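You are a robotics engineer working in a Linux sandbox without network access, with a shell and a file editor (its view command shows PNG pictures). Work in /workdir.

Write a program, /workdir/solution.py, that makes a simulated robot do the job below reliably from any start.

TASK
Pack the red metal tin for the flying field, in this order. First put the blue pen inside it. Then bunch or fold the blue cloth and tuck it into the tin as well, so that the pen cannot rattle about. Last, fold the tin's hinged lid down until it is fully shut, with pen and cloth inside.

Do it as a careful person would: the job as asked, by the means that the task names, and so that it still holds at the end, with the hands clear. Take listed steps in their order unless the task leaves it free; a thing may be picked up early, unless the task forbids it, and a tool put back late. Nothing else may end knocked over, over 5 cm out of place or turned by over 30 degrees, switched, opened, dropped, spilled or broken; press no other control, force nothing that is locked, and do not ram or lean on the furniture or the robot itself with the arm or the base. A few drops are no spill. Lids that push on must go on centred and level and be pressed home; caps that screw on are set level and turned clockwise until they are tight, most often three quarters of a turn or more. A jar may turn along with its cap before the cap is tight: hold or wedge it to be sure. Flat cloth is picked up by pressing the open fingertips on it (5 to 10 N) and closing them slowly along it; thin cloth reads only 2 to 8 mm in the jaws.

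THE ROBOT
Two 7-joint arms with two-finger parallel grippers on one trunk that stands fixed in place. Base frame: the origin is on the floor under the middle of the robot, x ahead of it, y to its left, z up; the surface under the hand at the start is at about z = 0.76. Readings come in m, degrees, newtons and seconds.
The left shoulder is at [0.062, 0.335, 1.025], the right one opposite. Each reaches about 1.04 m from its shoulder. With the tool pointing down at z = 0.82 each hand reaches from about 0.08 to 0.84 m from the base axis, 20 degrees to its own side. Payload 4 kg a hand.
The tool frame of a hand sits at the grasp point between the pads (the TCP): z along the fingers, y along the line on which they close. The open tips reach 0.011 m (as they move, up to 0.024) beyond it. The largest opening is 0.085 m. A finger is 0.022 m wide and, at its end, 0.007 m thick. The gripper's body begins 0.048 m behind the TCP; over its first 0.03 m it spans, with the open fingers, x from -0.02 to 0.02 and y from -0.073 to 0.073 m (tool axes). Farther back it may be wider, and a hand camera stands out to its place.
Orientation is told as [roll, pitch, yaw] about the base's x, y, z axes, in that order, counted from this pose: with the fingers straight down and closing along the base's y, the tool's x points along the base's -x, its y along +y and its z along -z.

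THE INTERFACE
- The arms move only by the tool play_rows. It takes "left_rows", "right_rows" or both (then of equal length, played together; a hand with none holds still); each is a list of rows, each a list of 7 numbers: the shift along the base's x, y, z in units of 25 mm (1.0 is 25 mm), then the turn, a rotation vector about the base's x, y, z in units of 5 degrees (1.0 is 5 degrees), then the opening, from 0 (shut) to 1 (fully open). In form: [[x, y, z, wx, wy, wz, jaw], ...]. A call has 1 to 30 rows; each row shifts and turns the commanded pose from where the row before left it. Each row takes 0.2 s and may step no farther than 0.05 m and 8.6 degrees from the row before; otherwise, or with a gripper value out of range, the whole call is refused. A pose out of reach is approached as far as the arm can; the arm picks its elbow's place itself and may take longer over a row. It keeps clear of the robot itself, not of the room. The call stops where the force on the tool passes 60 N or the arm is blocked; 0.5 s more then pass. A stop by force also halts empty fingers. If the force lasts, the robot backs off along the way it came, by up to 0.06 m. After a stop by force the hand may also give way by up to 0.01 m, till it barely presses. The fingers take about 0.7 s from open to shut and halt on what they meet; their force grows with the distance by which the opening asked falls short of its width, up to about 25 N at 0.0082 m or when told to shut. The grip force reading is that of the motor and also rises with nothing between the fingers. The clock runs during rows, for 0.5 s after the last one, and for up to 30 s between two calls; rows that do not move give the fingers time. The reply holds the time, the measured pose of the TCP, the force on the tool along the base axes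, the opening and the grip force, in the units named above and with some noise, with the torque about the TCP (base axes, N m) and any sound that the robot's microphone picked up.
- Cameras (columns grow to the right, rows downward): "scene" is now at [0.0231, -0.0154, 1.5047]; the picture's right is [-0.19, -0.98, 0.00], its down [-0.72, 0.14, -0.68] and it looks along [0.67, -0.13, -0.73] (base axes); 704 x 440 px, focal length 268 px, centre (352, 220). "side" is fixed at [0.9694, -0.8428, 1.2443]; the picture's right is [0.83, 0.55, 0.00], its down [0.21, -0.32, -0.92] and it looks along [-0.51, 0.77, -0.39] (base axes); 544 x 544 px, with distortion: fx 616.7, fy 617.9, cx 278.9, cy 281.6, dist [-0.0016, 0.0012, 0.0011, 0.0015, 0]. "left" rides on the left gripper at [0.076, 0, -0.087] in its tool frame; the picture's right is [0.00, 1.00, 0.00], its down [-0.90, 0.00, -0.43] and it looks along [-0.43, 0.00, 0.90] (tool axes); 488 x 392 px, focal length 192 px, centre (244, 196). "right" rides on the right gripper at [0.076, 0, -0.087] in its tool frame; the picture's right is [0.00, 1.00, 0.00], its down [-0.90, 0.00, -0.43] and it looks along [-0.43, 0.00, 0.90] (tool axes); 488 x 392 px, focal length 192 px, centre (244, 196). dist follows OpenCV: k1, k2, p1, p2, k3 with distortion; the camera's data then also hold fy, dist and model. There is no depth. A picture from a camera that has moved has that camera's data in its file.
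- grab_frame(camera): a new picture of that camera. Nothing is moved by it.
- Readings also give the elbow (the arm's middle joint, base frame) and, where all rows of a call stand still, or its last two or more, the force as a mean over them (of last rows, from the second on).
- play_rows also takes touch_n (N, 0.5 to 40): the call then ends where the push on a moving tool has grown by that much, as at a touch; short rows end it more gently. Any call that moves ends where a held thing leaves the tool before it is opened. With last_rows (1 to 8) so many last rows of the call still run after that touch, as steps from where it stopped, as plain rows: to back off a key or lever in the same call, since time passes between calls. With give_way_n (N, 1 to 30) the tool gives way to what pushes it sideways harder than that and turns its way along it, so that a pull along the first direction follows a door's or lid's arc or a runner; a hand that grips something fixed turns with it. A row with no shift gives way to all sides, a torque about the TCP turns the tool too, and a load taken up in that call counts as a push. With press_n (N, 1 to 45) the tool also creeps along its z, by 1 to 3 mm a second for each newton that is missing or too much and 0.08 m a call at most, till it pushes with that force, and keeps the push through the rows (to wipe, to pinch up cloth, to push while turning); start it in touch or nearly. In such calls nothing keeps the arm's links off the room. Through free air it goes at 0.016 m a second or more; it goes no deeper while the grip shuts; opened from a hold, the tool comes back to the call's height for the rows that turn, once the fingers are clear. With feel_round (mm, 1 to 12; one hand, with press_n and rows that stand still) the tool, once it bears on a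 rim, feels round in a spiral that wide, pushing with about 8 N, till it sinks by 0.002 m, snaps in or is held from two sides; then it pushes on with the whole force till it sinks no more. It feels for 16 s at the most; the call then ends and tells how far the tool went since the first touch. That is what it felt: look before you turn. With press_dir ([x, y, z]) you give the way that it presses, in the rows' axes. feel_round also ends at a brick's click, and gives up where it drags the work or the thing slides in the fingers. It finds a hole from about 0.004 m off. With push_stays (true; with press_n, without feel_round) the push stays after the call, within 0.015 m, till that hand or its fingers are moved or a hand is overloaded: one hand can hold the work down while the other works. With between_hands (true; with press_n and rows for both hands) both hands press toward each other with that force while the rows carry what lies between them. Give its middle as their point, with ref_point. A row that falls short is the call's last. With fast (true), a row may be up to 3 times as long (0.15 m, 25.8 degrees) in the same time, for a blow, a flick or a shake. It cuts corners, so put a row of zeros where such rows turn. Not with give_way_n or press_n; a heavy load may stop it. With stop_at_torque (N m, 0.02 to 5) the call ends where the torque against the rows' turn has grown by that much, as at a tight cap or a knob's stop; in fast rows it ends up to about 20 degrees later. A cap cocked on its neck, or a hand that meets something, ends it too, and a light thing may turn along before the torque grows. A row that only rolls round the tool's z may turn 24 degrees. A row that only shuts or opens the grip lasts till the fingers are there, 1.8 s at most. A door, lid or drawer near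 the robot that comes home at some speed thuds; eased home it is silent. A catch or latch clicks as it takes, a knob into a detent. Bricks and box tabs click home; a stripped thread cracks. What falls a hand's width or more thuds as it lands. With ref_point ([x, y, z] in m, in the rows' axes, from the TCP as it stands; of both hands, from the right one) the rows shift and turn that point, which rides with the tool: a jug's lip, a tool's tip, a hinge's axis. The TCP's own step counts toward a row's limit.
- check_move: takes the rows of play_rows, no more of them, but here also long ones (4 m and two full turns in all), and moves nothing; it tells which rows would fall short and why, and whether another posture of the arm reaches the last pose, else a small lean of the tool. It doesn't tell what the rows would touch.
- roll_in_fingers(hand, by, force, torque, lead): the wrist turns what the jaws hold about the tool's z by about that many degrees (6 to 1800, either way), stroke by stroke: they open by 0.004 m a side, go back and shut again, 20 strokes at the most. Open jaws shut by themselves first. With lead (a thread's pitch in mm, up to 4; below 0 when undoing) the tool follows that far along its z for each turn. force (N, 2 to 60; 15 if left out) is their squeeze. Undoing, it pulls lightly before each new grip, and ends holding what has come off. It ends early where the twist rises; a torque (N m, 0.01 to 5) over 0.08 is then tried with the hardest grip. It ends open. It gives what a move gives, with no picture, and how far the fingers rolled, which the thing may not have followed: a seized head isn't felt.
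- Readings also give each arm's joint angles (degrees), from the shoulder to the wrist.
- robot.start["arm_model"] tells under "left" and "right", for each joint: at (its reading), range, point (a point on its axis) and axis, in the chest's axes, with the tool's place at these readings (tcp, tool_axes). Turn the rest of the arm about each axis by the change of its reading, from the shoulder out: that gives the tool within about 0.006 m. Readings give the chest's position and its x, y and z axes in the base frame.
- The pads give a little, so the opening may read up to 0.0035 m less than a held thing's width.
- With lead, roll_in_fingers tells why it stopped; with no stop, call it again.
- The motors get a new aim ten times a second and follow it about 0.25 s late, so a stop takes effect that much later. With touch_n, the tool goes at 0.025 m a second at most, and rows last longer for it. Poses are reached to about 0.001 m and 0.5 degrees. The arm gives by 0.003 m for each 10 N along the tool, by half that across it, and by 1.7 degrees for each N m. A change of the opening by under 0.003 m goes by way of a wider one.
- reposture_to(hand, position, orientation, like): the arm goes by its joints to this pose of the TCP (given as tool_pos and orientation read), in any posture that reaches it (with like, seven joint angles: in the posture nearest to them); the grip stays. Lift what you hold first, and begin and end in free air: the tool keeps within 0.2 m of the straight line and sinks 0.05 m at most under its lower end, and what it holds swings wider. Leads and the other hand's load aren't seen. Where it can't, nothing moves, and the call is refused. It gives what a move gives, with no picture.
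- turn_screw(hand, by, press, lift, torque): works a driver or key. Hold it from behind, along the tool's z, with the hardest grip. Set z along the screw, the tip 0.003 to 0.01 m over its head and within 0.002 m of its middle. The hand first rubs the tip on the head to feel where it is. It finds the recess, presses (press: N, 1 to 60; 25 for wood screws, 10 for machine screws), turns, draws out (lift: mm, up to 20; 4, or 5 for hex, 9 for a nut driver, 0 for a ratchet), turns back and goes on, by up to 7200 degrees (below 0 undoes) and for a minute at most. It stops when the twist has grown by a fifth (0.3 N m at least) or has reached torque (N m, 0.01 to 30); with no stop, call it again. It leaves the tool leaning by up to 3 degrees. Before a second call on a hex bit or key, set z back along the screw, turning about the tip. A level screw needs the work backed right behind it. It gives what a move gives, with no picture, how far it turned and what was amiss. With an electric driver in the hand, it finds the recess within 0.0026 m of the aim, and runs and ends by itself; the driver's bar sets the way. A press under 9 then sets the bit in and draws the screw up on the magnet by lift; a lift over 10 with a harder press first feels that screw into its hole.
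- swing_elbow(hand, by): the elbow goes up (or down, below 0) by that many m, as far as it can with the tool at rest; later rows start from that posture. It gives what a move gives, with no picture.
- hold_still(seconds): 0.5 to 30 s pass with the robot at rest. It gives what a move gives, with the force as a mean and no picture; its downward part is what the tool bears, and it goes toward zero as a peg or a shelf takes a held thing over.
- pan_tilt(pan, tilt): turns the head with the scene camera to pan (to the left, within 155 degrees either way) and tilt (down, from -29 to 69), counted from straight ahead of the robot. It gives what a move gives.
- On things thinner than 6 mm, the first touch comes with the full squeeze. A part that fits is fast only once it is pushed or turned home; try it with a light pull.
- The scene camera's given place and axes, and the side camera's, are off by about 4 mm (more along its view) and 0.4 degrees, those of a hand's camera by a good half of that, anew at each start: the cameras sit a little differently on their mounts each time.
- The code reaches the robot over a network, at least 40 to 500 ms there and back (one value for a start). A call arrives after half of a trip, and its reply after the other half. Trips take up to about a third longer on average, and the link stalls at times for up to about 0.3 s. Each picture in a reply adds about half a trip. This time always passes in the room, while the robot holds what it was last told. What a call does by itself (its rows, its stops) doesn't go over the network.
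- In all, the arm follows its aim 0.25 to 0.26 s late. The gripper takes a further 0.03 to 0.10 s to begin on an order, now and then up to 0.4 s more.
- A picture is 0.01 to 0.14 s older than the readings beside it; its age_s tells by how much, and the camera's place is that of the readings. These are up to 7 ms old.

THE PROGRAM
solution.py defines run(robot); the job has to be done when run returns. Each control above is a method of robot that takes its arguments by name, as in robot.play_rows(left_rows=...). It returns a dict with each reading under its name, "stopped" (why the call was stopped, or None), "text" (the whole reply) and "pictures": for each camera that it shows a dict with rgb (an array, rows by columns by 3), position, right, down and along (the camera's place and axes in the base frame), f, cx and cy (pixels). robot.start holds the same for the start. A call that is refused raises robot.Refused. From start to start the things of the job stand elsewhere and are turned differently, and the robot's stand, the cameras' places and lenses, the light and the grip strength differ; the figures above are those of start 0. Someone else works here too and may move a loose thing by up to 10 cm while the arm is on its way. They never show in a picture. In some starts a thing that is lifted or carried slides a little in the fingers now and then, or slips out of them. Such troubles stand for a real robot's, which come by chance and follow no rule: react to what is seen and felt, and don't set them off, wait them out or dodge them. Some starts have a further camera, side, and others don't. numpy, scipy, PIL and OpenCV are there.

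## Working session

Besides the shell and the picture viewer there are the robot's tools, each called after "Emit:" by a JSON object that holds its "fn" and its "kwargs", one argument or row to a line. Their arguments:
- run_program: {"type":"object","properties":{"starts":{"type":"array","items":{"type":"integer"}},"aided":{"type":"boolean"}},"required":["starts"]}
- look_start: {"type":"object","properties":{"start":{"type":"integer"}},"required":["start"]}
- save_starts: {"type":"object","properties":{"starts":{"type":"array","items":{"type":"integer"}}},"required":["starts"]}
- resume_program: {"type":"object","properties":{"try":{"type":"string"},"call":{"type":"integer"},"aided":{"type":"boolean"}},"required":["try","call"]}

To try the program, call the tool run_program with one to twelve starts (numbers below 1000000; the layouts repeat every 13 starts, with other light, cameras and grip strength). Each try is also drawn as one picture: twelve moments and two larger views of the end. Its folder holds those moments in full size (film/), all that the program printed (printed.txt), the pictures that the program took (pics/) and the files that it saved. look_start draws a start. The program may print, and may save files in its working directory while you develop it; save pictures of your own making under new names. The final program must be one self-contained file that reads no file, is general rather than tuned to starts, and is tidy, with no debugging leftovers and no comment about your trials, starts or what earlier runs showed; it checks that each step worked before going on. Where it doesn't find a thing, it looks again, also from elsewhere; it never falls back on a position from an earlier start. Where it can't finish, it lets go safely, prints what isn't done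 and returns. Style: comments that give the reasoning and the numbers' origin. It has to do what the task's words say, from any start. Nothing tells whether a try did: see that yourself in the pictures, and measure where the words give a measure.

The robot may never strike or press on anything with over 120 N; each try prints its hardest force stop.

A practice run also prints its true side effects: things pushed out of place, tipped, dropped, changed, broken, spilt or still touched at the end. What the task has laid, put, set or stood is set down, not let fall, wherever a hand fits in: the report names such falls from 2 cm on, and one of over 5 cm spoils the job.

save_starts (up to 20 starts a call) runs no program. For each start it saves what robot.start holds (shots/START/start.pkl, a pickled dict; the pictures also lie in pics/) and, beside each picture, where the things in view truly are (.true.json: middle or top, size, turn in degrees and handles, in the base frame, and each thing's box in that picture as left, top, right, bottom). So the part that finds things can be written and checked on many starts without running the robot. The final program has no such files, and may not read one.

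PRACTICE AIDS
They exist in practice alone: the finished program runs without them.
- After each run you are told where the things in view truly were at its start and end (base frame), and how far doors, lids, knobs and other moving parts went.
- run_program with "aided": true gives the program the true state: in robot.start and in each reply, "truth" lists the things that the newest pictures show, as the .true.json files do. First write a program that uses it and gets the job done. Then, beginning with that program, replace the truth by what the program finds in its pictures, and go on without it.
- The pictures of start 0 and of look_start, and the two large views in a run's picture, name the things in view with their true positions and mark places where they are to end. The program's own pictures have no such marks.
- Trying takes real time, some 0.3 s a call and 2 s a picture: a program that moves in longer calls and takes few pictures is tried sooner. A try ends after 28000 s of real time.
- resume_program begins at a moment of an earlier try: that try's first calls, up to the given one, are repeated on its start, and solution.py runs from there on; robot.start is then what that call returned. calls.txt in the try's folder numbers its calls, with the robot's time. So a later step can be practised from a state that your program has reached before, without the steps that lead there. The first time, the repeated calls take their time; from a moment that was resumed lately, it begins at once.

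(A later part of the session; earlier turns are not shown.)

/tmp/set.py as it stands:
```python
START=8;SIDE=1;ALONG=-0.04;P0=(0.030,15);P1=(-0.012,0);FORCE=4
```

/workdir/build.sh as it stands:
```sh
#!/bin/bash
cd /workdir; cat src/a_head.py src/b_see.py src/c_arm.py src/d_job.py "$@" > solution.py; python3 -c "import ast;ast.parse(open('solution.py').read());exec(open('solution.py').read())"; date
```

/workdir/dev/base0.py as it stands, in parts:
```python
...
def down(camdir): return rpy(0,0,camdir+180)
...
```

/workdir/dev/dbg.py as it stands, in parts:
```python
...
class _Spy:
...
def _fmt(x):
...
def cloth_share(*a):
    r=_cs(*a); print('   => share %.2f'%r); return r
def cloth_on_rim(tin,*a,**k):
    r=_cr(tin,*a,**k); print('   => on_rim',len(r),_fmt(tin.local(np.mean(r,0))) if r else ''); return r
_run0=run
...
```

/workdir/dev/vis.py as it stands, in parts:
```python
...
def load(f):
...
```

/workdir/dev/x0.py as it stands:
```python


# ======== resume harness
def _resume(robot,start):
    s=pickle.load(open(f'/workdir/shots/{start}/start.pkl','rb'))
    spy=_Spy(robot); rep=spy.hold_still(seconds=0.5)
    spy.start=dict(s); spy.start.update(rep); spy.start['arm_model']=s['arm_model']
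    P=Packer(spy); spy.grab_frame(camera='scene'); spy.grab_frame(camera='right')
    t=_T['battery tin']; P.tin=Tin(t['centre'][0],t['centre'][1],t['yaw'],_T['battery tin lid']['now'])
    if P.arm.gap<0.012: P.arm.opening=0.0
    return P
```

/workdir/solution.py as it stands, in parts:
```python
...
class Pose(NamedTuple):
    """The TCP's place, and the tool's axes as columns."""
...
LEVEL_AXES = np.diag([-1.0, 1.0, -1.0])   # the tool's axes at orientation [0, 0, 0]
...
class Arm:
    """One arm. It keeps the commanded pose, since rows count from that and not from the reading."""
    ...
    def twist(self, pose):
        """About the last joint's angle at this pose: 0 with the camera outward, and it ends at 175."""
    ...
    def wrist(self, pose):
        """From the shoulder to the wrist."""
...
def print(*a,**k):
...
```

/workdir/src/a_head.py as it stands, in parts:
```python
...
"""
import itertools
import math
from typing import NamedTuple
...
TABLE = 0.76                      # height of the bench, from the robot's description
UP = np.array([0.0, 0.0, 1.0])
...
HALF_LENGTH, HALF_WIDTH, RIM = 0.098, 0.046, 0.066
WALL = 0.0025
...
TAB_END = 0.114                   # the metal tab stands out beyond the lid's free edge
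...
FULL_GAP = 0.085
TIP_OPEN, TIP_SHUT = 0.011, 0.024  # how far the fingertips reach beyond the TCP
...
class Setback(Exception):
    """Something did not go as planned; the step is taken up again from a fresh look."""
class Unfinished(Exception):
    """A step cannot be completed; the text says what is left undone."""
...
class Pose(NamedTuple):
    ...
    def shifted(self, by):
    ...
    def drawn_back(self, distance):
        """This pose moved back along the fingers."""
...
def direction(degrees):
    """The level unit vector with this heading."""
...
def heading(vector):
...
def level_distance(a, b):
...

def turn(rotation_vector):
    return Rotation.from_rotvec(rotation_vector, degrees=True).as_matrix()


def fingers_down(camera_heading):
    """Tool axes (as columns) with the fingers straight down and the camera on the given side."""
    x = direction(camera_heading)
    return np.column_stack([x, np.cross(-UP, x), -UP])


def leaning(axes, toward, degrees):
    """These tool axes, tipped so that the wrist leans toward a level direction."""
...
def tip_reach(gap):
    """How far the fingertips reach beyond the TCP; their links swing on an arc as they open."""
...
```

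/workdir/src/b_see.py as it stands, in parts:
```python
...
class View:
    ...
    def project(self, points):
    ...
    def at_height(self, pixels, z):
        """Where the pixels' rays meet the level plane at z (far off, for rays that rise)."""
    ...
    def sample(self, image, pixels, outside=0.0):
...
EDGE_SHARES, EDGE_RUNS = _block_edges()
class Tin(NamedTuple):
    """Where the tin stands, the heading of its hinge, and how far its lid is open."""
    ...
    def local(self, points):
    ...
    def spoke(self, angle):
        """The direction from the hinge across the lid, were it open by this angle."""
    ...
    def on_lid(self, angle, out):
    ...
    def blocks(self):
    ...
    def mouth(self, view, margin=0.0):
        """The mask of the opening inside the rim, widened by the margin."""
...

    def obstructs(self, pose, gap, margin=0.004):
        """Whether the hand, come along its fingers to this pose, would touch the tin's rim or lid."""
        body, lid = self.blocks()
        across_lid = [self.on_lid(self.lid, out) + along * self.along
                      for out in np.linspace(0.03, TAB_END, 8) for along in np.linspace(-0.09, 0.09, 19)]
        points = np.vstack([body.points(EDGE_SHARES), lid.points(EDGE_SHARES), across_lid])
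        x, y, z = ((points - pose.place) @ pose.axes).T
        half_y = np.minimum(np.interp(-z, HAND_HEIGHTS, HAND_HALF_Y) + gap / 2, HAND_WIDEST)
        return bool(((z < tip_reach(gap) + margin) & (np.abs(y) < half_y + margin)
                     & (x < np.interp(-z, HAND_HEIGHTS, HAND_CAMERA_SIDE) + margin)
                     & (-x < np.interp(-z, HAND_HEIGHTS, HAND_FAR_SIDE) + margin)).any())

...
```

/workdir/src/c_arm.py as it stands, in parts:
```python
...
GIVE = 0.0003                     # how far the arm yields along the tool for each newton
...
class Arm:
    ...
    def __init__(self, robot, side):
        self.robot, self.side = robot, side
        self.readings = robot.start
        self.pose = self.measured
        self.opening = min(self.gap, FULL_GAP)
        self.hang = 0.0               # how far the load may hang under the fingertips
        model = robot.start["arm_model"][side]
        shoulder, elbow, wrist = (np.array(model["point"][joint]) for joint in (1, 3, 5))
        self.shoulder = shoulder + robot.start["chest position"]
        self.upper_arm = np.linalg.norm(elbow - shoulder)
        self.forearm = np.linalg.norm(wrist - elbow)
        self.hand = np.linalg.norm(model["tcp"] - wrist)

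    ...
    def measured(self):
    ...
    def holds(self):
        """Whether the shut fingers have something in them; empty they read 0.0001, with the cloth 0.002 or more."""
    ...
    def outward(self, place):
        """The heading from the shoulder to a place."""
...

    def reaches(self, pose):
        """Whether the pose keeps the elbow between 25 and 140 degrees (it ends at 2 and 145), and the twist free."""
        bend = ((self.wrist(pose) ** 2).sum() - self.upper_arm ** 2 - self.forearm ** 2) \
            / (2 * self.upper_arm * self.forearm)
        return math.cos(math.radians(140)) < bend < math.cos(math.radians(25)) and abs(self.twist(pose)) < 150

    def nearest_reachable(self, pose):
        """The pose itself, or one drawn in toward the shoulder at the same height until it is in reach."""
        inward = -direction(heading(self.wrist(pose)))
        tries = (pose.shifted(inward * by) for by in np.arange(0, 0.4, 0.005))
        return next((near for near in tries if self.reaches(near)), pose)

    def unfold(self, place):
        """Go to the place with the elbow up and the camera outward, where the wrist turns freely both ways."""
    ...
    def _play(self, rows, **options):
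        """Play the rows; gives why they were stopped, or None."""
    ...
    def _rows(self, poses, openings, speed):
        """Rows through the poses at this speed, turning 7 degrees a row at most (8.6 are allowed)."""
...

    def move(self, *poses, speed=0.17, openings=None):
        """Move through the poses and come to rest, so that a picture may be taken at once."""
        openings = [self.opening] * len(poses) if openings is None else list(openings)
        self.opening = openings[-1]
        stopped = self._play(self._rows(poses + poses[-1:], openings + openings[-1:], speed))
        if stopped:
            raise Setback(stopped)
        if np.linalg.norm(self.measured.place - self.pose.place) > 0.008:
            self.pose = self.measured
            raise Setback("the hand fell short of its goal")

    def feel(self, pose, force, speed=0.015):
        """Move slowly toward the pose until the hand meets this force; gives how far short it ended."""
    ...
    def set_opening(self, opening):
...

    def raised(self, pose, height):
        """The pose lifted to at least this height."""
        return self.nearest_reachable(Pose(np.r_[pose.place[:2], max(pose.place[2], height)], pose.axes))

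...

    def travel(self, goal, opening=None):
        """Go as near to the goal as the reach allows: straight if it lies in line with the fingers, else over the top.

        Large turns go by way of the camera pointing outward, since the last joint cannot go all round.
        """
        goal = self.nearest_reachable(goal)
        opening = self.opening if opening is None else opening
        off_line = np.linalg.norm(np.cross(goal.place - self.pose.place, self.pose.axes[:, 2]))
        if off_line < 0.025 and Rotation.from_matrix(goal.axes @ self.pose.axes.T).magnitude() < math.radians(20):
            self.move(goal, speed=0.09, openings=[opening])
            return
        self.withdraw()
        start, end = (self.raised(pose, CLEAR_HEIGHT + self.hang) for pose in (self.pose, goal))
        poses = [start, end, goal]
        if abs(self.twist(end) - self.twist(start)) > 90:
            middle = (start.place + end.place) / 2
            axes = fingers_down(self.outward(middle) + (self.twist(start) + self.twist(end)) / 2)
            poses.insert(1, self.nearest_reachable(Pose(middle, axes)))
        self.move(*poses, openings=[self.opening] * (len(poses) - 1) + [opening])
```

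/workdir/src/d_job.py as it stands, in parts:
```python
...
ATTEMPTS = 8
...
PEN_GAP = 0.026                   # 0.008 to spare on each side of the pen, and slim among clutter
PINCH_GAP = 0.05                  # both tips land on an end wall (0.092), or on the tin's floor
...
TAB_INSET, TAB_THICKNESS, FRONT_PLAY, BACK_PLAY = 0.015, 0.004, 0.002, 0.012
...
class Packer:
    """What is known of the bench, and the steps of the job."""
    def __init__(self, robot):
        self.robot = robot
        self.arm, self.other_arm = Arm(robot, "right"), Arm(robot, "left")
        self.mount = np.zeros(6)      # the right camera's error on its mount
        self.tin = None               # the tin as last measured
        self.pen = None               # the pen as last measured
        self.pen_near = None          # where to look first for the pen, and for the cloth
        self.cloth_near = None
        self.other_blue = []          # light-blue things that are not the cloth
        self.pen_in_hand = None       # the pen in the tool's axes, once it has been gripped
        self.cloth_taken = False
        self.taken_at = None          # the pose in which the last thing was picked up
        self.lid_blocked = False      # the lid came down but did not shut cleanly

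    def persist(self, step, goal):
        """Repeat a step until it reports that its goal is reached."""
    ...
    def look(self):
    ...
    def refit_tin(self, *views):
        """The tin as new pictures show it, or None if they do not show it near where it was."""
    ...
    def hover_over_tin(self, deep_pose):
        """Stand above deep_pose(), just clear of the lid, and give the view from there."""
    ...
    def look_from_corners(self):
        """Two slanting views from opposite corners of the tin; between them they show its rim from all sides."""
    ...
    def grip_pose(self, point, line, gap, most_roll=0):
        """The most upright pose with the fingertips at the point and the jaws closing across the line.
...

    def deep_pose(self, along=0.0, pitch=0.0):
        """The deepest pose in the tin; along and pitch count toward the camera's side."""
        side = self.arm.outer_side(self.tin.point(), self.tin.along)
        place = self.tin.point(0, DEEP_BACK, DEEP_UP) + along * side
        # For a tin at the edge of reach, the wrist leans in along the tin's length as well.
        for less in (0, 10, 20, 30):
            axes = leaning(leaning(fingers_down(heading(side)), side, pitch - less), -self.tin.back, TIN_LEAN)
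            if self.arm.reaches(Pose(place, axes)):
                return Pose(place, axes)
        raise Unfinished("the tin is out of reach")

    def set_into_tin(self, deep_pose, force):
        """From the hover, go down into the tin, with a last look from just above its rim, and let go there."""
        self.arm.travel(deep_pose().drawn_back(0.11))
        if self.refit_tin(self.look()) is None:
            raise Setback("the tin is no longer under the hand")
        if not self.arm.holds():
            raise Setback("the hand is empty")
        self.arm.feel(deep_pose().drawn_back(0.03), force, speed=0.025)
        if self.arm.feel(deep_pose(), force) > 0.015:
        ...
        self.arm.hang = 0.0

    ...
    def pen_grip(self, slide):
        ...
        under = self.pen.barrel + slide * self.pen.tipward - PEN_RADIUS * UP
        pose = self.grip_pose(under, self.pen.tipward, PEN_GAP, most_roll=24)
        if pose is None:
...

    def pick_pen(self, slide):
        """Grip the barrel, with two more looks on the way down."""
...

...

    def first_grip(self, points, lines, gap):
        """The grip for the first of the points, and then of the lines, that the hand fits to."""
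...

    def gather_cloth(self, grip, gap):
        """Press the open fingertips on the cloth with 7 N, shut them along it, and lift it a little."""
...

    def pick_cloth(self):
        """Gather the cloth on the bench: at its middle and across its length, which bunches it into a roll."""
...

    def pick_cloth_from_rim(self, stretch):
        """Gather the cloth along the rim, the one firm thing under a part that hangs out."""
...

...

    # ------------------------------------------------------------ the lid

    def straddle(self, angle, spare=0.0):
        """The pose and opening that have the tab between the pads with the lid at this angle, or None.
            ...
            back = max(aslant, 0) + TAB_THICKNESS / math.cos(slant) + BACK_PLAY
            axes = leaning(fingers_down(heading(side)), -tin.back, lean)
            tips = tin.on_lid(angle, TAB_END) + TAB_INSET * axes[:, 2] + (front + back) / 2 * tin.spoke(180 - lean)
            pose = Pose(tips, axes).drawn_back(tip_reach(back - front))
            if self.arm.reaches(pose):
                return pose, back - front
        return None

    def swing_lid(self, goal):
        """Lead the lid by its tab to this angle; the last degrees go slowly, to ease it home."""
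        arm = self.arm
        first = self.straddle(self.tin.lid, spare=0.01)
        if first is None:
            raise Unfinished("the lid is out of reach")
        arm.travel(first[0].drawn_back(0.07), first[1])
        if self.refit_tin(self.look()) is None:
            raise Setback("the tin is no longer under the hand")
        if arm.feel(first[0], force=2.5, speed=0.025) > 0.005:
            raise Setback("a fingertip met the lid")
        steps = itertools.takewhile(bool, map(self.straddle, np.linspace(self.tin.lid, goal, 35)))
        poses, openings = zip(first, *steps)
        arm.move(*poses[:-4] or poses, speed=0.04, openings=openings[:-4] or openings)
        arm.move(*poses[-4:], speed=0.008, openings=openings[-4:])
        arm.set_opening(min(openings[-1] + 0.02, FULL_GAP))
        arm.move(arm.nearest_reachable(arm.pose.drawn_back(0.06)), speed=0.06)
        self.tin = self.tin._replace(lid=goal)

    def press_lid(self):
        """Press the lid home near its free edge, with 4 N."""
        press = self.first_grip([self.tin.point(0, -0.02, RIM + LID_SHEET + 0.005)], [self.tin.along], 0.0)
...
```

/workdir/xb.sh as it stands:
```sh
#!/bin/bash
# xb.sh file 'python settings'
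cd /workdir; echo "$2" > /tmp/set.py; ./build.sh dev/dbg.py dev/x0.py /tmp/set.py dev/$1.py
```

```bash
cd /workdir && ./build.sh >/dev/null && cat > /tmp/j6.py <<'E'
import re,glob,pickle,numpy as np,math,sys
sys.path.insert(0,'/workdir')
from solution import *
class R: pass
r=R(); r.start=pickle.load(open('shots/5/start.pkl','rb')); a=Arm(r,'right')
print(r.start['arm_model']['right']['range'],a.upper_arm,a.forearm,a.hand)
rows=[]
for f in glob.glob('runs/016*/log.txt')+glob.glob('runs/009*/log.txt'):
  for l in open(f):
    m=re.search(r' r (\[[^]]*\]) (\[[^]]*\]) F \[[^]]*\] g [0-9.]+ \d+ (\[[^]]*\])',l)
    if not m: continue
    p,o,j=map(eval,m.groups())
    pose=Pose(np.array(p),Rotation.from_euler('xyz',o,degrees=True).as_matrix()@LEVEL_AXES)
    w=a.wrist(pose); d=np.linalg.norm(w)
    beta=math.degrees(math.acos(min(1,(d*d+a.forearm**2-a.upper_arm**2)/(2*d*a.forearm))))
    gam=math.degrees(math.acos(w@pose.axes[:,2]/d))
    rows.append((gam-beta,j[5],j[3],j[1],j[6],a.twist(pose),f[5:16],l[:30]))
rows.sort(key=lambda x:-x[1])
for x in rows[:40:2]: print('%.0f %d el%d sh%d j7 %d tw %.0f %s %s'%x)
A=np.array([x[:6] for x in rows]); print('diff',np.percentile(A[:,1]-A[:,0],[0,50,90,100]),'sh',A[:,3].min(),A[:,3].max(),'j7',A[:,4].min(),A[:,4].max(),'el',A[:,2].min(),A[:,2].max())
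E
python3 /tmp/j6.py; cat dev/reach.py; grep -h thud runs/016*/log.txt | cut -c1-120 | head
```

```text
[[-175.0, 175.0], [-126.0, 126.0], [-175.0, 175.0], [2.0, 145.0], [-175.0, 175.0], [-117.0, 117.0], [-175.0, 175.0]] 0.42088213314418566 0.31448233654690366 0.30950008077543373
115 118 el29 sh72 j7 61 tw 70 016_start5/ #64 t177.4 move<swing_lid<shut
117 118 el28 sh67 j7 69 tw 71 016_start5/ #66 t180.2 move<withdraw<trave
117 118 el30 sh64 j7 70 tw 71 016_start5/ #70 t184.7 move<travel<look_do
116 117 el29 sh66 j7 69 tw 71 016_start5/ #67 t181.3 move<withdraw<trave
117 117 el31 sh63 j7 69 tw 71 016_start5/ #71 t185.8 move<travel<look_do
102 111 el58 sh-55 j7 91 tw 65 016_start8/ #91 t230.0 move<withdraw<trave
101 110 el60 sh-54 j7 93 tw 65 016_start8/ #147 t376.0 move<withdraw<trav
107 108 el33 sh44 j7 -77 tw -72 016_start7/ #74 t158.4 move<clear_hands r 
101 106 el47 sh73 j7 52 tw 69 016_start5/ #62 t173.8 move<swing_lid<shut
106 106 el30 sh66 j7 -64 tw -62 009_start2/ #55 t124.7 move<swing_lid<shut
94 104 el66 sh-54 j7 94 tw 64 016_start8/ #71 t177.9 move<travel<swing_l
103 104 el31 sh67 j7 -65 tw -63 009_start2/ #57 t129.8 set_opening<swing_l
101 103 el44 sh64 j7 32 tw 38 016_start7/ #66 t142.2 move<withdraw<trave
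93 102 el68 sh-54 j7 93 tw 63 016_start8/ #90 t228.6 move<swing_lid<shut
94 102 el67 sh-53 j7 91 tw 64 016_start8/ #127 t323.5 move<travel<swing_
94 102 el67 sh-53 j7 92 tw 64 016_start8/ #155 t396.4 move<travel<swing_
95 102 el53 sh68 j7 50 tw 69 016_start5/ #61 t168.9 move<swing_lid<shut
94 100 el56 sh66 j7 49 tw 69 016_start5/ #60 t166.9 move<swing_lid<shut
98 99 el46 sh48 j7 -70 tw -64 009_start2/ #23 t55.8 move<travel<hover_ov
93 96 el68 sh59 j7 49 tw 64 016_start8/ #62 t156.5 move<swing_lid<shut
diff [-0.55897798  1.93903007  7.8325216  14.96354732] sh -55.0 73.0 j7 -103.0 98.0 el 20.0 137.0
import sys,json,pickle,glob
sys.path.insert(0,'/workdir')
exec(''.join(open(f'/workdir/src/{n}.py').read() for n in('a_head','b_see','c_arm','d_job')))
class R: pass
zs=set()
for s in range(13):
    r=R(); r.start=pickle.load(open(f'/workdir/shots/{s}/start.pkl','rb'))
    T={}
    for f in glob.glob(f'/workdir/shots/{s}/pics/*.true.json'):
        d=json.load(open(f))
        for t in (d if isinstance(d,list) else d['things']): T[t['name']]=t
    t=T['battery tin']; P=Packer(r); out=[]
    rng=np.random.default_rng(0)
    for k in range(41):
        d=np.zeros(2) if k==0 else 0.1*direction(k*9)[:2]
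        P.tin=Tin(t['centre'][0]+d[0],t['centre'][1]+d[1],t['yaw'],102)
        best=None
        for lean in (35,25,15,5):
            if all(P.arm.reaches(P.straddle(P.arm,a,lean)[0]) for a in np.linspace(102,35-lean,12)): best=lean;break
        out.append(best)
    print(s,t['centre'],t['yaw'],out[0],{v:out[1:].count(v) for v in set(out)},np.round(P.arm.shoulder,3),round(P.arm.upper_arm,3),round(P.arm.forearm,3),round(P.arm.hand,3))
#63 t147.8 move<swing_lid<shut_lid<persist r [0.3591, -0.1158, 0.8395] [-35, 0, 170] F [-0.1, -0.3, 0.2] g 0.0426 0 [-30
#26 t58.7 move<travel<set_into_tin<lower_pen<put_pen r [0.3738, -0.1476, 0.9087] [12, -4, -161] F [-0.2, 0.2, 0.1] g 0.0
#55 t129.0 move<swing_lid<shut_lid<persist r [0.3734, -0.102, 0.8375] [35, 0, -161] F [-0.3, 0.5, -0.6] g 0.0422 0 [48, 
#63 t137.6 move<swing_lid<shut_lid<persist r [0.5403, -0.1939, 0.8396] [-35, 0, -131] F [-0.3, 0.8, 0.7] g 0.0436 0 [-18
#65 t163.9 feel<press_lid<shut_lid<persist r [0.4076, -0.1931, 0.8539] [0, 0, -99] F [-0.1, -0.6, 1.8] g 0.0 30 [-12, 33
#93 t236.1 feel<press_lid<shut_lid<persist r [0.4092, -0.1908, 0.8541] [0, 0, -98] F [-0.7, -1.1, 3.1] g 0.0003 31 [-132
#121 t309.3 feel<press_lid<shut_lid<persist r [0.4041, -0.1883, 0.8541] [0, 0, -99] F [-0.4, -0.3, 1.9] g 0.0 31 [-130, 
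#149 t382.2 feel<press_lid<shut_lid<persist r [0.402, -0.1887, 0.8541] [0, 0, -98] F [-0.3, -0.6, 1.8] g 0.0 31 [-129, -
#177 t455.1 feel<press_lid<shut_lid<persist r [0.4, -0.1887, 0.8535] [0, 0, -98] F [0.8, -0.6, 0.4] g 0.0 31 [-128, -30,
```

```bash
cd /workdir && cat > /tmp/pc.py <<'E'
import re,glob,numpy as np,sys
sys.path.insert(0,'/workdir')
from solution import *
for f in sorted(glob.glob('runs/016*/log.txt')+glob.glob('runs/009*/log.txt')):
  out=[];t0=None
  for l in open(f):
    m=re.search(r't([0-9.]+) .* r (\[[^]]*\]) (\[[^]]*\]) F \[[^]]*\] g ([0-9.]+) (\d+)',l)
    if m:
        t,p,o,g,ff=map(eval,m.groups()); pose=Pose(np.array(p),Rotation.from_euler('xyz',o,degrees=True).as_matrix()@LEVEL_AXES)
        if t0 is None and 0.009<g<0.012: t0=t; out.append(f'grip z{p[2]} F{ff}')
        if 'left the tool' in l and t0: out.append('SLIP %.1f'%(t-t0))
        if t0 and g>0.015: out.append('open %.1f'%(t-t0)); break
    m=re.search(r'pic right.*e pen:(\[[^]]*\]) yaw=\S+ tilt=(\d+)',l)
    if m and t0: out.append('%.1f:%s t%s g%.4f'%(t-t0,np.round((np.array(eval(m.group(1)))-pose.place)@pose.axes*1000).astype(int).tolist(),m.group(2),g))
  print(f[5:17],*out[:5])
E
python3 /tmp/pc.py
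```

```text
009_start10/ grip z0.7856 F24 8.7:[25, 0, 22] t14 g0.0107 10.8:[26, 0, 22] t14 g0.0107 open 18.5
009_start11/ grip z0.7862 F28 9.6:[35, 30, 215] t0 g0.0076 SLIP 10.9 12.0:[12, 31, 217] t0 g0.0001 17.0:[-62, -488, 282] t0 g0.0001
009_start2/l grip z0.7855 F37 8.3:[24, 1, 22] t14 g0.0103 10.4:[24, 0, 22] t14 g0.0103 open 18.3
009_start3/l grip z0.7856 F31 9.3:[23, 0, 22] t15 g0.0106 11.2:[24, 0, 22] t15 g0.0106 open 19.0
016_start0/l grip z0.7862 F25 8.1:[24, 0, 23] t15 g0.0105 10.3:[24, 0, 23] t15 g0.0105 open 18.5
016_start4/l grip z0.7855 F23 8.3:[27, -1, 23] t15 g0.0102 SLIP 10.9 12.7:[10, -23, 219] t0 g0.0000 15.8:[16, -226, 282] t0 g0.0000
016_start5/l grip z0.7856 F43 9.2:[24, 0, 27] t19 g0.0103 12.0:[25, 0, 27] t18 g0.0103 SLIP 14.8 17.2:[7, -1, 223] t180 g0.0000
016_start6/l grip z0.7854 F20 8.1:[25, 0, 22] t14 g0.0103 10.0:[25, 0, 22] t14 g0.0103 open 18.2
016_start7/l grip z0.7856 F21 7.3:[23, 0, 23] t14 g0.0105 9.2:[23, 0, 22] t14 g0.0105 open 17.0
016_start8/l grip z0.7855 F40 7.9:[25, 0, 21] t12 g0.0105 10.1:[25, 0, 21] t12 g0.0105 open 18.5
```

```bash
cd /workdir && mkdir -p old && cp -r src old/src_016 && python3 - <<'E'
import re
def sub(path, old, new):
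    s=open(path).read(); assert s.count(old)==1,(path,old[:50],s.count(old)); open(path,'w').write(s.replace(old,new))
A,B,C,D=('src/%s.py'%n for n in('a_head','b_see','c_arm','d_job'))

# ---- arm
s=open(C).read()
old=s[s.index('    def reaches(self, pose):'):s.index('    def nearest_reachable')]
sub(C,old,'''    def reaches(self, pose):
        """Whether the pose keeps the elbow (2 to 145), the wrist's bend (117) and its twist off their ends."""
        wrist = self.wrist(pose)
        span = np.linalg.norm(wrist)
        elbow = 180 - corner_angle(self.upper_arm, self.forearm, span)
        # The wrist bends least with the elbow swung into the plane of the shoulder and the hand.
        bend = math.degrees(math.acos(wrist @ pose.axes[:, 2] / span)) - corner_angle(self.forearm, span, self.upper_arm)
        return 25 < elbow < 140 and bend < 109 and abs(self.twist(pose)) < 150

''')
sub(A,'''def turn(rotation_vector):''','''def corner_angle(a, b, opposite):
    """The angle between the sides a and b of a triangle."""
    return math.degrees(math.acos(np.clip((a * a + b * b - opposite * opposite) / (2 * a * b), -1, 1)))


def turn(rotation_vector):''')
s=open(C).read()
old=s[s.index('    def raised(self, pose, height):'):s.index('    def travel(')]
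sub(C,old,'''    def wipe(self, pose, force):
        """Slide the fingertips slowly to the pose, pressing them on what lies under them."""
        self._play(self._rows([pose], [self.opening], speed=0.02), press_n=force)
        self.pose = self.measured.drawn_back(-force * GIVE)

    def raised(self, pose, height):
        """The pose lifted to at least this height, with the fingers straight down."""
        place = np.r_[pose.place[:2], max(pose.place[2], height)]
        return self.nearest_reachable(Pose(place, fingers_down(heading(pose.axes[:, 0]))))

    def withdraw(self):
        """Draw back slowly along the fingers, the way the hand came, until it is well above the tin's rim."""
        lift = (TABLE + 0.17 - self.pose.place[2]) / -self.pose.axes[2, 2]
        if lift > 0.01:
            self.move(self.nearest_reachable(self.pose.drawn_back(lift)), speed=0.08, exact=False)

''')
sub(C,'''    def move(self, *poses, speed=0.17, openings=None):''','''    def move(self, *poses, speed=0.17, openings=None, exact=True):''')
sub(C,'''            self.pose = self.measured
            raise Setback("the hand fell short of its goal")''','''            self.pose = self.measured
            if exact:
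                raise Setback("the hand fell short of its goal")''')

# ---- seeing
s=open(B).read()
old=s[s.index('def cloth_on_rim('):]
sub(B,old,'''class RimSpot(NamedTuple):
    """A place on the rim in the tin's own axes, and the direction from its wall into the tin."""
    along: float
    back: float
    inward: np.ndarray


def cloth_on_rim(tin, views, margin):
    """The middle of the longest stretch of the rim, widened by the margin, that cloth covers in all the views.

    Gives None if the rim is bare.
    """
    corners = [tin.point(a * (HALF_LENGTH + margin), b * (HALF_WIDTH + margin), RIM)
               for a, b in ((1, 1), (-1, 1), (-1, -1), (1, -1))]
    spot, longest = None, 0
    for start, end in zip(corners, corners[1:] + corners[:1]):
        points = np.linspace(start, end, round(level_distance(start, end) / 0.003))
        covered = np.all([view.sample(view.cloth, view.project(points)) > 0.5 for view in views], axis=0)
        for is_covered, group in itertools.groupby(range(len(points)), key=covered.__getitem__):
            stretch = points[list(group)]
            if is_covered and len(stretch) > longest:
                longest = len(stretch)
                spot = RimSpot(*tin.local(stretch.mean(0))[:2], direction(heading(end - start) + 90))
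    return spot
''')

# ---- job
sub(D,'''        self.lid_blocked = False      # the lid came down but did not shut cleanly
''','''        self.lid_blocked = False      # the lid came down but did not shut cleanly
        self.fold_margin = -0.006     # cloth seen this far inside the rim from both sides is under 0.01 below it
''')
sub(D,'''        self.arm.travel(deep_pose().drawn_back(0.11))
''','''        # What hangs from the hand would catch in the hinge's gap, so it passes the rim more to the front.
        entry = deep_pose().shifted(-0.008 * self.tin.back)
        self.arm.travel(entry.drawn_back(0.11))
''')
sub(D,'''self.arm.feel(deep_pose().drawn_back(0.03), force, speed=0.025)''','''self.arm.feel(entry.drawn_back(0.03), force, speed=0.025)''')
s=open(D).read()
old=s[s.index('    def first_grip('):s.index('    def gather_cloth(')]
sub(D,old,'')
sub(D,'''    def deep_pose(self, along=0.0, pitch=0.0):''','''    def first_grip(self, points, lines, gap, most_roll=0):
        """The grip for the first of the points, and then of the lines, that the hand fits to."""
        for point, line in itertools.product(points, lines):
            pose = self.grip_pose(point, line, gap, most_roll)
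            if pose is not None:
                return pose
        raise Setback("the hand does not fit in there")

    def deep_pose(self, along=0.0, pitch=0.0):''')
s=open(D).read()
old=s[s.index('        pose = self.grip_pose(under'):s.index('    def pick_pen(')]
sub(D,old,'''        return self.first_grip([under], [self.pen.tipward], PEN_GAP, most_roll=24)

''')
s=open(D).read()
old=s[s.index('    def pick_cloth_from_rim('):s.index('    # ------------------------------------------------------------ the lid')]
sub(D,old,'''    def pick_cloth_from_rim(self, spot):
        """Gather the cloth along the rim, the one firm thing under a part that hangs out."""
        if abs(spot.inward @ self.tin.along) > 0.5:
            # On an end wall the hand has to keep toward the front, away from the lid.
            places = [(math.copysign(HALF_LENGTH, spot.along), np.clip(spot.back, -0.015, most))
                      for most in (0.015, 0, -0.015)]
        else:
            places = [(np.clip(spot.along, -0.065, 0.065), -HALF_WIDTH)]
        points = [self.tin.point(*place, RIM + 0.005) for place in places]
        self.gather_cloth(self.first_grip(points, [spot.inward], PINCH_GAP), PINCH_GAP)

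    def floor_grip(self, along, back, gap):
        """A pose with the fingertips on the tin's floor, as near to the place as the hand fits.

        Only with its jaws closing about along the tin's length does it get down to the floor.
        """
        points = [self.tin.point(np.clip(along, 2 * inset - HALF_LENGTH, HALF_LENGTH - 2 * inset),
                                 np.clip(back, inset - HALF_WIDTH, HALF_WIDTH - inset), WALL)
                  for inset in np.arange(0.016, HALF_WIDTH, 0.004)]
        lines = [turn(by * UP) @ self.tin.back for by in (0, 15, -15, 30, -30)]
        return self.first_grip(points, lines, gap, most_roll=0 if gap else 16)

    def pick_cloth_from_tin(self, view):
        """Gather the cloth on the tin's floor; closing along the tin's length, the jaws cannot take the pen."""
        pixels = np.argwhere(self.tin.mouth(view) & view.bluish & ~view.pen)[:, ::-1]
        along, back, _ = self.tin.local(view.at_height(pixels.mean(0), TABLE + 0.02))
        self.gather_cloth(self.floor_grip(along, back, PINCH_GAP), PINCH_GAP)

    def tuck_cloth(self, spot):
        """Bring down a fold that stands up a wall: press on the cloth at its foot and draw it 0.04 inward."""
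        start = self.floor_grip(spot.along, spot.back, 0.0)
        tips = start.drawn_back(-TIP_SHUT).place
        end = self.floor_grip(*self.tin.local(tips + 0.04 * spot.inward)[:2], 0.0)
        self.arm.travel(start.drawn_back(0.11), 0.0)
        if self.refit_tin(self.look()) is None:
            raise Setback("the tin is no longer under the hand")
        self.arm.feel(start.drawn_back(0.025), force=4, speed=0.025)
        if self.arm.feel(start.drawn_back(-0.004), force=4) > 0.03:   # the pen with folds over it is 0.02 high
            raise Setback("the hand met something on its way into the tin")
        self.arm.wipe(end.shifted((self.arm.pose.place[2] - start.place[2]) * UP), force=4)

    def put_cloth(self, attempt):
        """One round: unless the cloth is seen packed over the pen, tuck it down, or take it up and push it in."""
        if not self.cloth_taken:
            self.pick_cloth()
        elif not self.arm.holds():
            self.cloth_near, self.arm.hang = self.arm.pose.place, 0.0   # it left the hand about here
            views = self.look_from_corners()
            # In the later rounds, only what would stop the lid is put right.
            early = attempt < ATTEMPTS / 2
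            standing = cloth_on_rim(self.tin, views, self.fold_margin if early else -WALL / 2)
            hanging = cloth_on_rim(self.tin, views, margin=0.003)
            if cloth_share(self.tin, views) < 0.1:
                self.pick_cloth()
            elif hanging and hanging.back < HALF_WIDTH:   # at the back, the lid keeps the hand off the rim
                self.pick_cloth_from_rim(hanging)
            elif hanging or standing:
                self.tuck_cloth(hanging or standing)
                return False
            elif early and all(map(self.pen_shows_in_tin, views)):
                self.pick_cloth_from_tin(views[0])
            else:
                return True
        self.hover_over_tin(self.deep_pose)
        self.set_into_tin(self.deep_pose, force=4)
        return False

''')
sub(D,'''            axes = leaning(fingers_down(heading(side)), -tin.back, lean)
            tips = tin.on_lid(angle, TAB_END) + TAB_INSET * axes[:, 2] + (front + back) / 2 * tin.spoke(180 - lean)
            pose = Pose(tips, axes).drawn_back(tip_reach(back - front))
            if self.arm.reaches(pose):
                return pose, back - front
''','''            gap = 0.004 * math.ceil((back - front) / 0.004)   # on changes under 0.003 the fingers would jerk
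            axes = leaning(fingers_down(heading(side)), -tin.back, lean)
            tips = tin.on_lid(angle, TAB_END) + TAB_INSET * axes[:, 2] + (front + gap / 2) * tin.spoke(180 - lean)
            pose = Pose(tips, axes).drawn_back(tip_reach(gap))
            if self.arm.reaches(pose):
                return pose, gap
''')
s=open(D).read()
old=s[s.index('        arm = self.arm\n        first = self.straddle'):s.index('    def press_lid(')]
sub(D,old,'''        arm = self.arm
        angles = np.linspace(self.tin.lid, goal, 35)
        steps = [self.straddle(angles[0], spare=0.01), *map(self.straddle, angles)]
        steps = list(itertools.takewhile(bool, steps))   # out of reach of the rest, the lid sinks by itself
        if len(steps) < len(angles) / 2:
            raise Unfinished("the lid is out of reach")
        poses, gaps = zip(*steps)
        arm.travel(poses[0].drawn_back(0.07), gaps[0])
        if self.refit_tin(self.look()) is None:
            raise Setback("the tin is no longer under the hand")
        if arm.feel(poses[0], force=2.5, speed=0.025) > 0.005:
            raise Setback("a fingertip met the lid")
        arm.move(*poses[1:-4], speed=0.04, openings=gaps[1:-4])
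        arm.move(poses[-1], speed=0.008, openings=gaps[-1:])
        arm.set_opening(min(gaps[-1] + 0.02, FULL_GAP))
        arm.move(arm.nearest_reachable(arm.pose.drawn_back(0.06)), speed=0.06, exact=False)
        self.tin = self.tin._replace(lid=goal)

''')
sub(D,'''            self.lid_blocked = False
            self.persist''','''            self.lid_blocked = False
            self.fold_margin -= 0.003
            self.persist''')
sub('dev/dbg.py',"len(r),_fmt(tin.local(np.mean(r,0))) if r else ''","a[1:],k,r and np.round([r.along,r.back],3)")
E
./build.sh && cat > dev/reach.py <<'E'
import sys,json,pickle,glob,time
sys.path.insert(0,'/workdir')
exec(''.join(open(f'/workdir/src/{n}.py').read() for n in('a_head','b_see','c_arm','d_job')))
class R: pass
def setup(s):
    r=R(); r.start=pickle.load(open(f'/workdir/shots/{s}/start.pkl','rb'))
    T={}
    for f in glob.glob(f'/workdir/shots/{s}/pics/*.true.json'):
        d=json.load(open(f))
        for t in (d if isinstance(d,list) else d['things']): T[t['name']]=t
    return Packer(r),T['battery tin']
if __name__=='__main__':
  for s in range(13):
    P,t=setup(s); out=[]
    for k in range(13):
        d=np.zeros(2) if k==0 else 0.1*direction(k*30)[:2]
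        P.tin=Tin(t['centre'][0]+d[0],t['centre'][1]+d[1],t['yaw'],102)
        st=list(itertools.takewhile(bool,[(P.straddle(a),a) if P.straddle(a) else None for a in np.linspace(102,0,35)]))
        try: P.deep_pose(); dp=''
        except Unfinished: dp='!'
        out.append(('X' if not st else '%d/%d'%(st[-1][1],math.degrees(math.asin(st[-1][0][0].axes[:,2]@P.tin.back))))+dp)
    P.tin=Tin(t['centre'][0],t['centre'][1],t['yaw'],102); t0=time.time(); fg=[]
    for al,bk,gap in((0,.04,0),(-.045,.04,0),(.08,.04,0),(.03,-.04,0),(.092,0,0),(.03,.01,PINCH_GAP)):
        try: p=P.floor_grip(al,bk,gap); fg.append('%d,%d'%tuple(np.round(P.tin.local(p.drawn_back(-tip_reach(gap)).place)[:2]*1000)))
        except Setback: fg.append('X')
    print(s,t['centre'][:2],t['yaw'],*out,'|',*fg,'%.1fs'%(time.time()-t0))
E
python3 dev/reach.py
```

```text
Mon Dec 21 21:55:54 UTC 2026
0 [0.369, -0.062] -9.0 0/35 0/35 0/35 0/35 0/32 0/22 6/14 12/11 0/68 0/35 0/35 0/35 0/35 | 0,30 -45,30 58,26 30,-26 66,0 18,6 11.5s
1 [0.332, -0.087] 91.0 0/35 0/35 0/35 0/35 0/35 0/35 0/35 0/35 0/35 0/35 0/35 0/35 0/35 | 0,30 -45,30 58,26 30,-26 66,0 18,6 10.4s
2 [0.452, 0.035] 163.0 0/26 12/8 15/7 9/11 0/19 0/28 0/34 0/34 0/34 0/34 0/32 0/23 9/12 | 0,30 -45,30 58,26 30,-26 66,0 18,6 8.5s
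3 [0.373, 0.035] -150.0 0/35 0/35 0/35 0/35 0/35 0/35 0/35 0/35 0/35 0/35 0/35 0/35 0/35 | 0,30 -45,30 58,26 30,-26 66,0 18,6 12.4s
4 [0.391, -0.152] -161.0 0/35 0/35 0/35 0/35 0/35 0/35 0/35 0/35 0/35 0/35 0/35 0/35 0/35 | 0,30 -45,30 58,26 30,-26 66,0 18,6 10.4s
5 [0.426, -0.068] 104.0 0/35 0/23 0/26 0/32 0/35 0/35 0/35 0/35 0/35 0/35 0/35 0/31 0/26 | 0,30 -45,30 58,26 30,-26 66,0 18,6 9.0s
6 [0.437, -0.045] -131.0 0/35 0/35 0/35 0/35 0/35 0/35 0/35 0/35 0/35 0/35 0/35 0/35 0/35 | 0,30 -45,30 58,26 30,-26 66,0 18,6 13.1s
7 [0.503, -0.16] 49.0 0/35 0/35 0/35 0/35 0/35 0/35 0/35 0/35 0/35 0/35 0/35 0/35 0/35 | 0,30 -45,30 58,26 30,-26 66,0 18,6 11.5s
8 [0.394, -0.187] 82.0 0/35 0/35 0/35 0/35 0/35 0/35 0/35 0/35 0/35 0/35 0/35 0/35 0/35 | 0,30 -45,30 58,26 30,-26 66,0 18,6 8.8s
9 [0.386, 0.027] -177.0 0/35 0/24 0/22 0/25 0/30 0/35 0/35 0/35 0/35 0/35 0/35 0/35 0/33 | 0,30 -45,30 58,26 30,-26 66,0 18,6 9.8s
10 [0.464, 0.083] -144.0 0/35 3/17 9/11 0/20 0/31 0/35 0/35 0/35 0/35 0/35 0/35 0/35 0/35 | 0,30 -45,30 58,26 30,-26 66,0 18,6 11.5s
11 [0.419, 0.091] -35.0 0/35 0/35 0/35 0/35 0/35 0/35 0/35 0/30 0/30 0/35 0/35 0/35 0/35 | 0,30 -26,10 26,10 X X X 64.3s
12 [0.417, -0.011] -8.0 0/35 0/35 0/35 0/35 0/35 0/35 0/29 0/26 0/35 0/35 0/35 0/35 0/35 | 0,30 -45,30 58,26 30,-26 66,0 18,6 10.3s
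```

```bash
cd /workdir && python3 - <<'E'
def sub(path, old, new):
    s=open(path).read(); assert s.count(old)==1,(path,old[:50],s.count(old)); open(path,'w').write(s.replace(old,new))
A,B,C,D=('src/%s.py'%n for n in('a_head','b_see','c_arm','d_job'))
sub(A,'import itertools\n','import functools\nimport itertools\n')
sub(B,'''    def obstructs(self, pose, gap, margin=0.004):
        """Whether the hand, come along its fingers to this pose, would touch the tin's rim or lid."""
        body, lid = self.blocks()
        across_lid = [self.on_lid(self.lid, out) + along * self.along
                      for out in np.linspace(0.03, TAB_END, 8) for along in np.linspace(-0.09, 0.09, 19)]
        points = np.vstack([body.points(EDGE_SHARES), lid.points(EDGE_SHARES), across_lid])
        x, y, z = ((points - pose.place) @ pose.axes).T
''','''    @functools.lru_cache(maxsize=1)
    def skeleton(self):
        """Points along the edges of the body and all over the lid."""
        body, lid = self.blocks()
        across_lid = [self.on_lid(self.lid, out) + along * self.along
                      for out in np.linspace(0.03, TAB_END, 8) for along in np.linspace(-0.09, 0.09, 19)]
        return np.vstack([body.points(EDGE_SHARES), lid.points(EDGE_SHARES), across_lid])

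    def obstructs(self, pose, gap, margin=0.004):
        """Whether the hand, come along its fingers to this pose, would touch the tin's rim or lid."""
        x, y, z = ((self.skeleton() - pose.place) @ pose.axes).T
''')
E
cat > dev/x4.py <<'E'
def run(robot):
    spy=_Spy(robot); P=Packer(spy); a=P.arm
    P.other_arm.unfold((0.33, 0.60, TABLE + 0.40)); a.unfold((0.42, -0.42, TABLE + 0.40))
    for place in ((0.42,0.09,TABLE+0.24),(0.40,-0.2,TABLE+0.24)):
      place=np.array(place)
      for sg in (-1,1):
        a.move(Pose(place,fingers_down(a.outward(place))))
        for tw in (90,150,160,170,180,190):
            try: a.move(Pose(place,leaning(fingers_down(a.outward(place)+sg*tw),direction(a.outward(place)+sg*tw),15)))
            except Setback as s: _b.print('short'); break
            _b.print(sg*tw,np.round(a.readings['right_joint angles']).astype(int).tolist(),round(math.degrees(Rotation.from_matrix(a.measured.axes@a.pose.axes.T).magnitude()),1))
        a.move(Pose(place,fingers_down(a.outward(place)+sg*90)))
E
./xb.sh x4 ''
```

```text
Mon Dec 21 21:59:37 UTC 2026
```

Emit:
{"fn": "run_program", "kwargs": {
  "starts": [11],
  "aided": true
}}

```text
start 11: the program ran to its end; ended at 97 s after 34 calls; force stops 0; side effects: none; picture: runs/022_start11/film.png
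truly, at the start (base frame, m): blue pen middle [0.808, -0.351, 0.765], turned -163.0 degrees; battery tin middle [0.419, 0.091, 0.793], turned -35.0 degrees; lint-free cloth middle [0.402, -0.427, 0.761]; battery tin lid middle [0.454, 0.142, 0.878], turned to 102.0 degrees (shut 0.0, open 102.0); third propeller nut middle [0.578, -0.555, 0.869], turned -90.0 degrees; servo tester mains cord middle [0.644, 0.049, 0.77]; bench scale middle [0.645, 0.165, 0.769], turned -90.0 degrees; servo tester mains plug middle [0.685, 0.01, 0.785], turned -90.0 degrees; third motor middle [0.578, -0.555, 0.834], turned to 0.0 degrees (shut 0.0, open 360.0)
truly, at the end (base frame, m): blue pen middle [0.808, -0.351, 0.765], turned -163.0 degrees; battery tin middle [0.419, 0.091, 0.793], turned -35.0 degrees; lint-free cloth middle [0.402, -0.427, 0.761]; battery tin lid middle [0.454, 0.142, 0.878], turned to 102.0 degrees (shut 0.0, open 102.0); usb supply plug middle [0.63, -0.24, 0.783], turned -90.0 degrees; cell checker middle [0.675, -0.125, 0.77], turned -78.0 degrees; servo tester mains plug middle [0.685, 0.01, 0.785], turned -90.0 degrees; servo tester mains cord middle [0.644, 0.049, 0.77]; third propeller nut middle [0.578, -0.555, 0.869], turned -90.0 degrees; bench scale tare button middle [0.566, 0.116, 0.779], slid to -0.0 (shut 0.0, open 0.002); third motor middle [0.578, -0.555, 0.834], turned to 0.0 degrees (shut 0.0, open 360.0)
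truly, parts that move: battery tin lid turns from 0 (shut) to 102 (open) degrees: 102 at the start, 102 to 102 on the way, 102 at the end; third motor turns from 0 (shut) to 360 (open) degrees: 0 at the start, 0 to 0 on the way, 0 at the end; servo tester knob turns from 0 (shut) to 180 (open) degrees: 90 at the start, 90 to 90 on the way, 90 at the end; bench scale tare button slides from 0 (shut) to 2 (open) mm: -0 at the start, -0 to -0 on the way, -0 at the end
-90 [37, 37, -8, 65, -10, 80, -82] 0.2
-150 [48, 26, 6, 82, -13, 60, -139] 0.2
-160 [52, 26, 9, 84, -12, 57, -149] 0.4
-170 [56, 25, 12, 85, -11, 56, -161] 0.2
-180 [60, 25, 16, 86, -9, 55, -172] 0.4
-190 [75, 28, 38, 86, -19, 57, -175] 0.3
90 [48, 38, -20, 64, 27, 84, 71] 0.3
150 [33, 31, -35, 81, 31, 64, 125] 0.3
160 [29, 31, -39, 83, 31, 62, 136] 0.0
170 [25, 31, -43, 84, 30, 61, 146] 0.3
180 [21, 32, -47, 84, 30, 60, 157] 0.3
190 [17, 34, -51, 84, 30, 60, 168] 0.1
-90 [20, 12, 14, 104, -19, 69, -67] 0.1
-150 [29, 2, 17, 116, -13, 51, -134] 0.2
-160 [30, 1, 16, 117, -9, 49, -148] 0.2
-170 [32, 0, 14, 117, -5, 48, -163] 0.2
-180 [33, 0, 13, 117, -2, 47, -175] 1.9
-190 [33, 0, 13, 117, -2, 47, -175] 11.9
90 [20, 11, -17, 106, 20, 65, 78] 11.4
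150 [6, 2, -19, 116, 8, 48, 152] 11.5
160 [4, 1, -18, 117, 4, 47, 168] 11.7
170 [-52, 28, -97, 116, 39, 58, 142] 11.7
180 [-52, 32, -99, 115, 41, 60, 150] 11.3
190 [-51, 37, -102, 114, 42, 63, 159] 11.8
```

```bash
cd /workdir && python3 - <<'E'
def sub(path, old, new):
    s=open(path).read(); assert s.count(old)==1,(path,old[:50],s.count(old)); open(path,'w').write(s.replace(old,new))
A,B,C,D=('src/%s.py'%n for n in('a_head','b_see','c_arm','d_job'))
sub(C,'abs(self.twist(pose)) < 150','abs(self.twist(pose)) < 165')
sub(C,'''        if np.linalg.norm(self.measured.place - self.pose.place) > 0.008:
            self.pose = self.measured
            if exact:
                raise Setback("the hand fell short of its goal")''','''        # Poses are reached to 0.001 and 0.5 degrees; after a larger miss, rows count from where the hand is.
        miss = max(np.linalg.norm(self.measured.place - self.pose.place) / 0.001,
                   angle_between(self.measured.axes, self.pose.axes) / 0.5)
        if miss > 3:
            self.pose = self.measured
        if miss > 8 and exact:
            raise Setback("the hand fell short of its goal")''')
sub(C,'Rotation.from_matrix(goal.axes @ self.pose.axes.T).magnitude() < math.radians(20)','angle_between(goal.axes, self.pose.axes) < 20')
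sub(A,'''def fingers_down(''','''def angle_between(axes, other_axes):
    return math.degrees(Rotation.from_matrix(axes @ other_axes.T).magnitude())


def fingers_down(''')
sub(D,'for by in (0, 15, -15, 30, -30)]','for by in (0, 10, -10, 20, -20)]')
E
python3 dev/reach.py | cut -d'|' -f2; ./build.sh dev/dbg.py
```

```text
 0,30 -45,30 58,26 30,-26 66,0 18,6 1.4s
 0,30 -45,30 58,26 30,-26 66,0 18,6 1.4s
 0,30 -45,30 58,26 30,-26 66,0 18,6 1.3s
 0,30 -45,30 58,26 30,-26 66,0 18,6 1.7s
 0,30 -45,30 58,26 30,-26 66,0 18,6 1.3s
 0,30 -45,30 58,26 30,-26 66,0 18,6 1.6s
 0,30 -45,30 58,26 30,-26 66,0 18,6 1.4s
 0,30 -45,30 58,26 30,-26 66,0 18,6 1.3s
 0,30 -45,30 58,26 30,-26 66,0 18,6 1.2s
 0,30 -45,30 58,26 30,-26 66,0 18,6 1.4s
 0,30 -45,30 58,26 30,-26 66,0 18,6 1.3s
 0,30 -26,10 42,18 10,-2 26,0 X 9.1s
 0,30 -45,30 58,26 30,-26 66,0 18,6 1.5s
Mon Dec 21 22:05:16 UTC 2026
```

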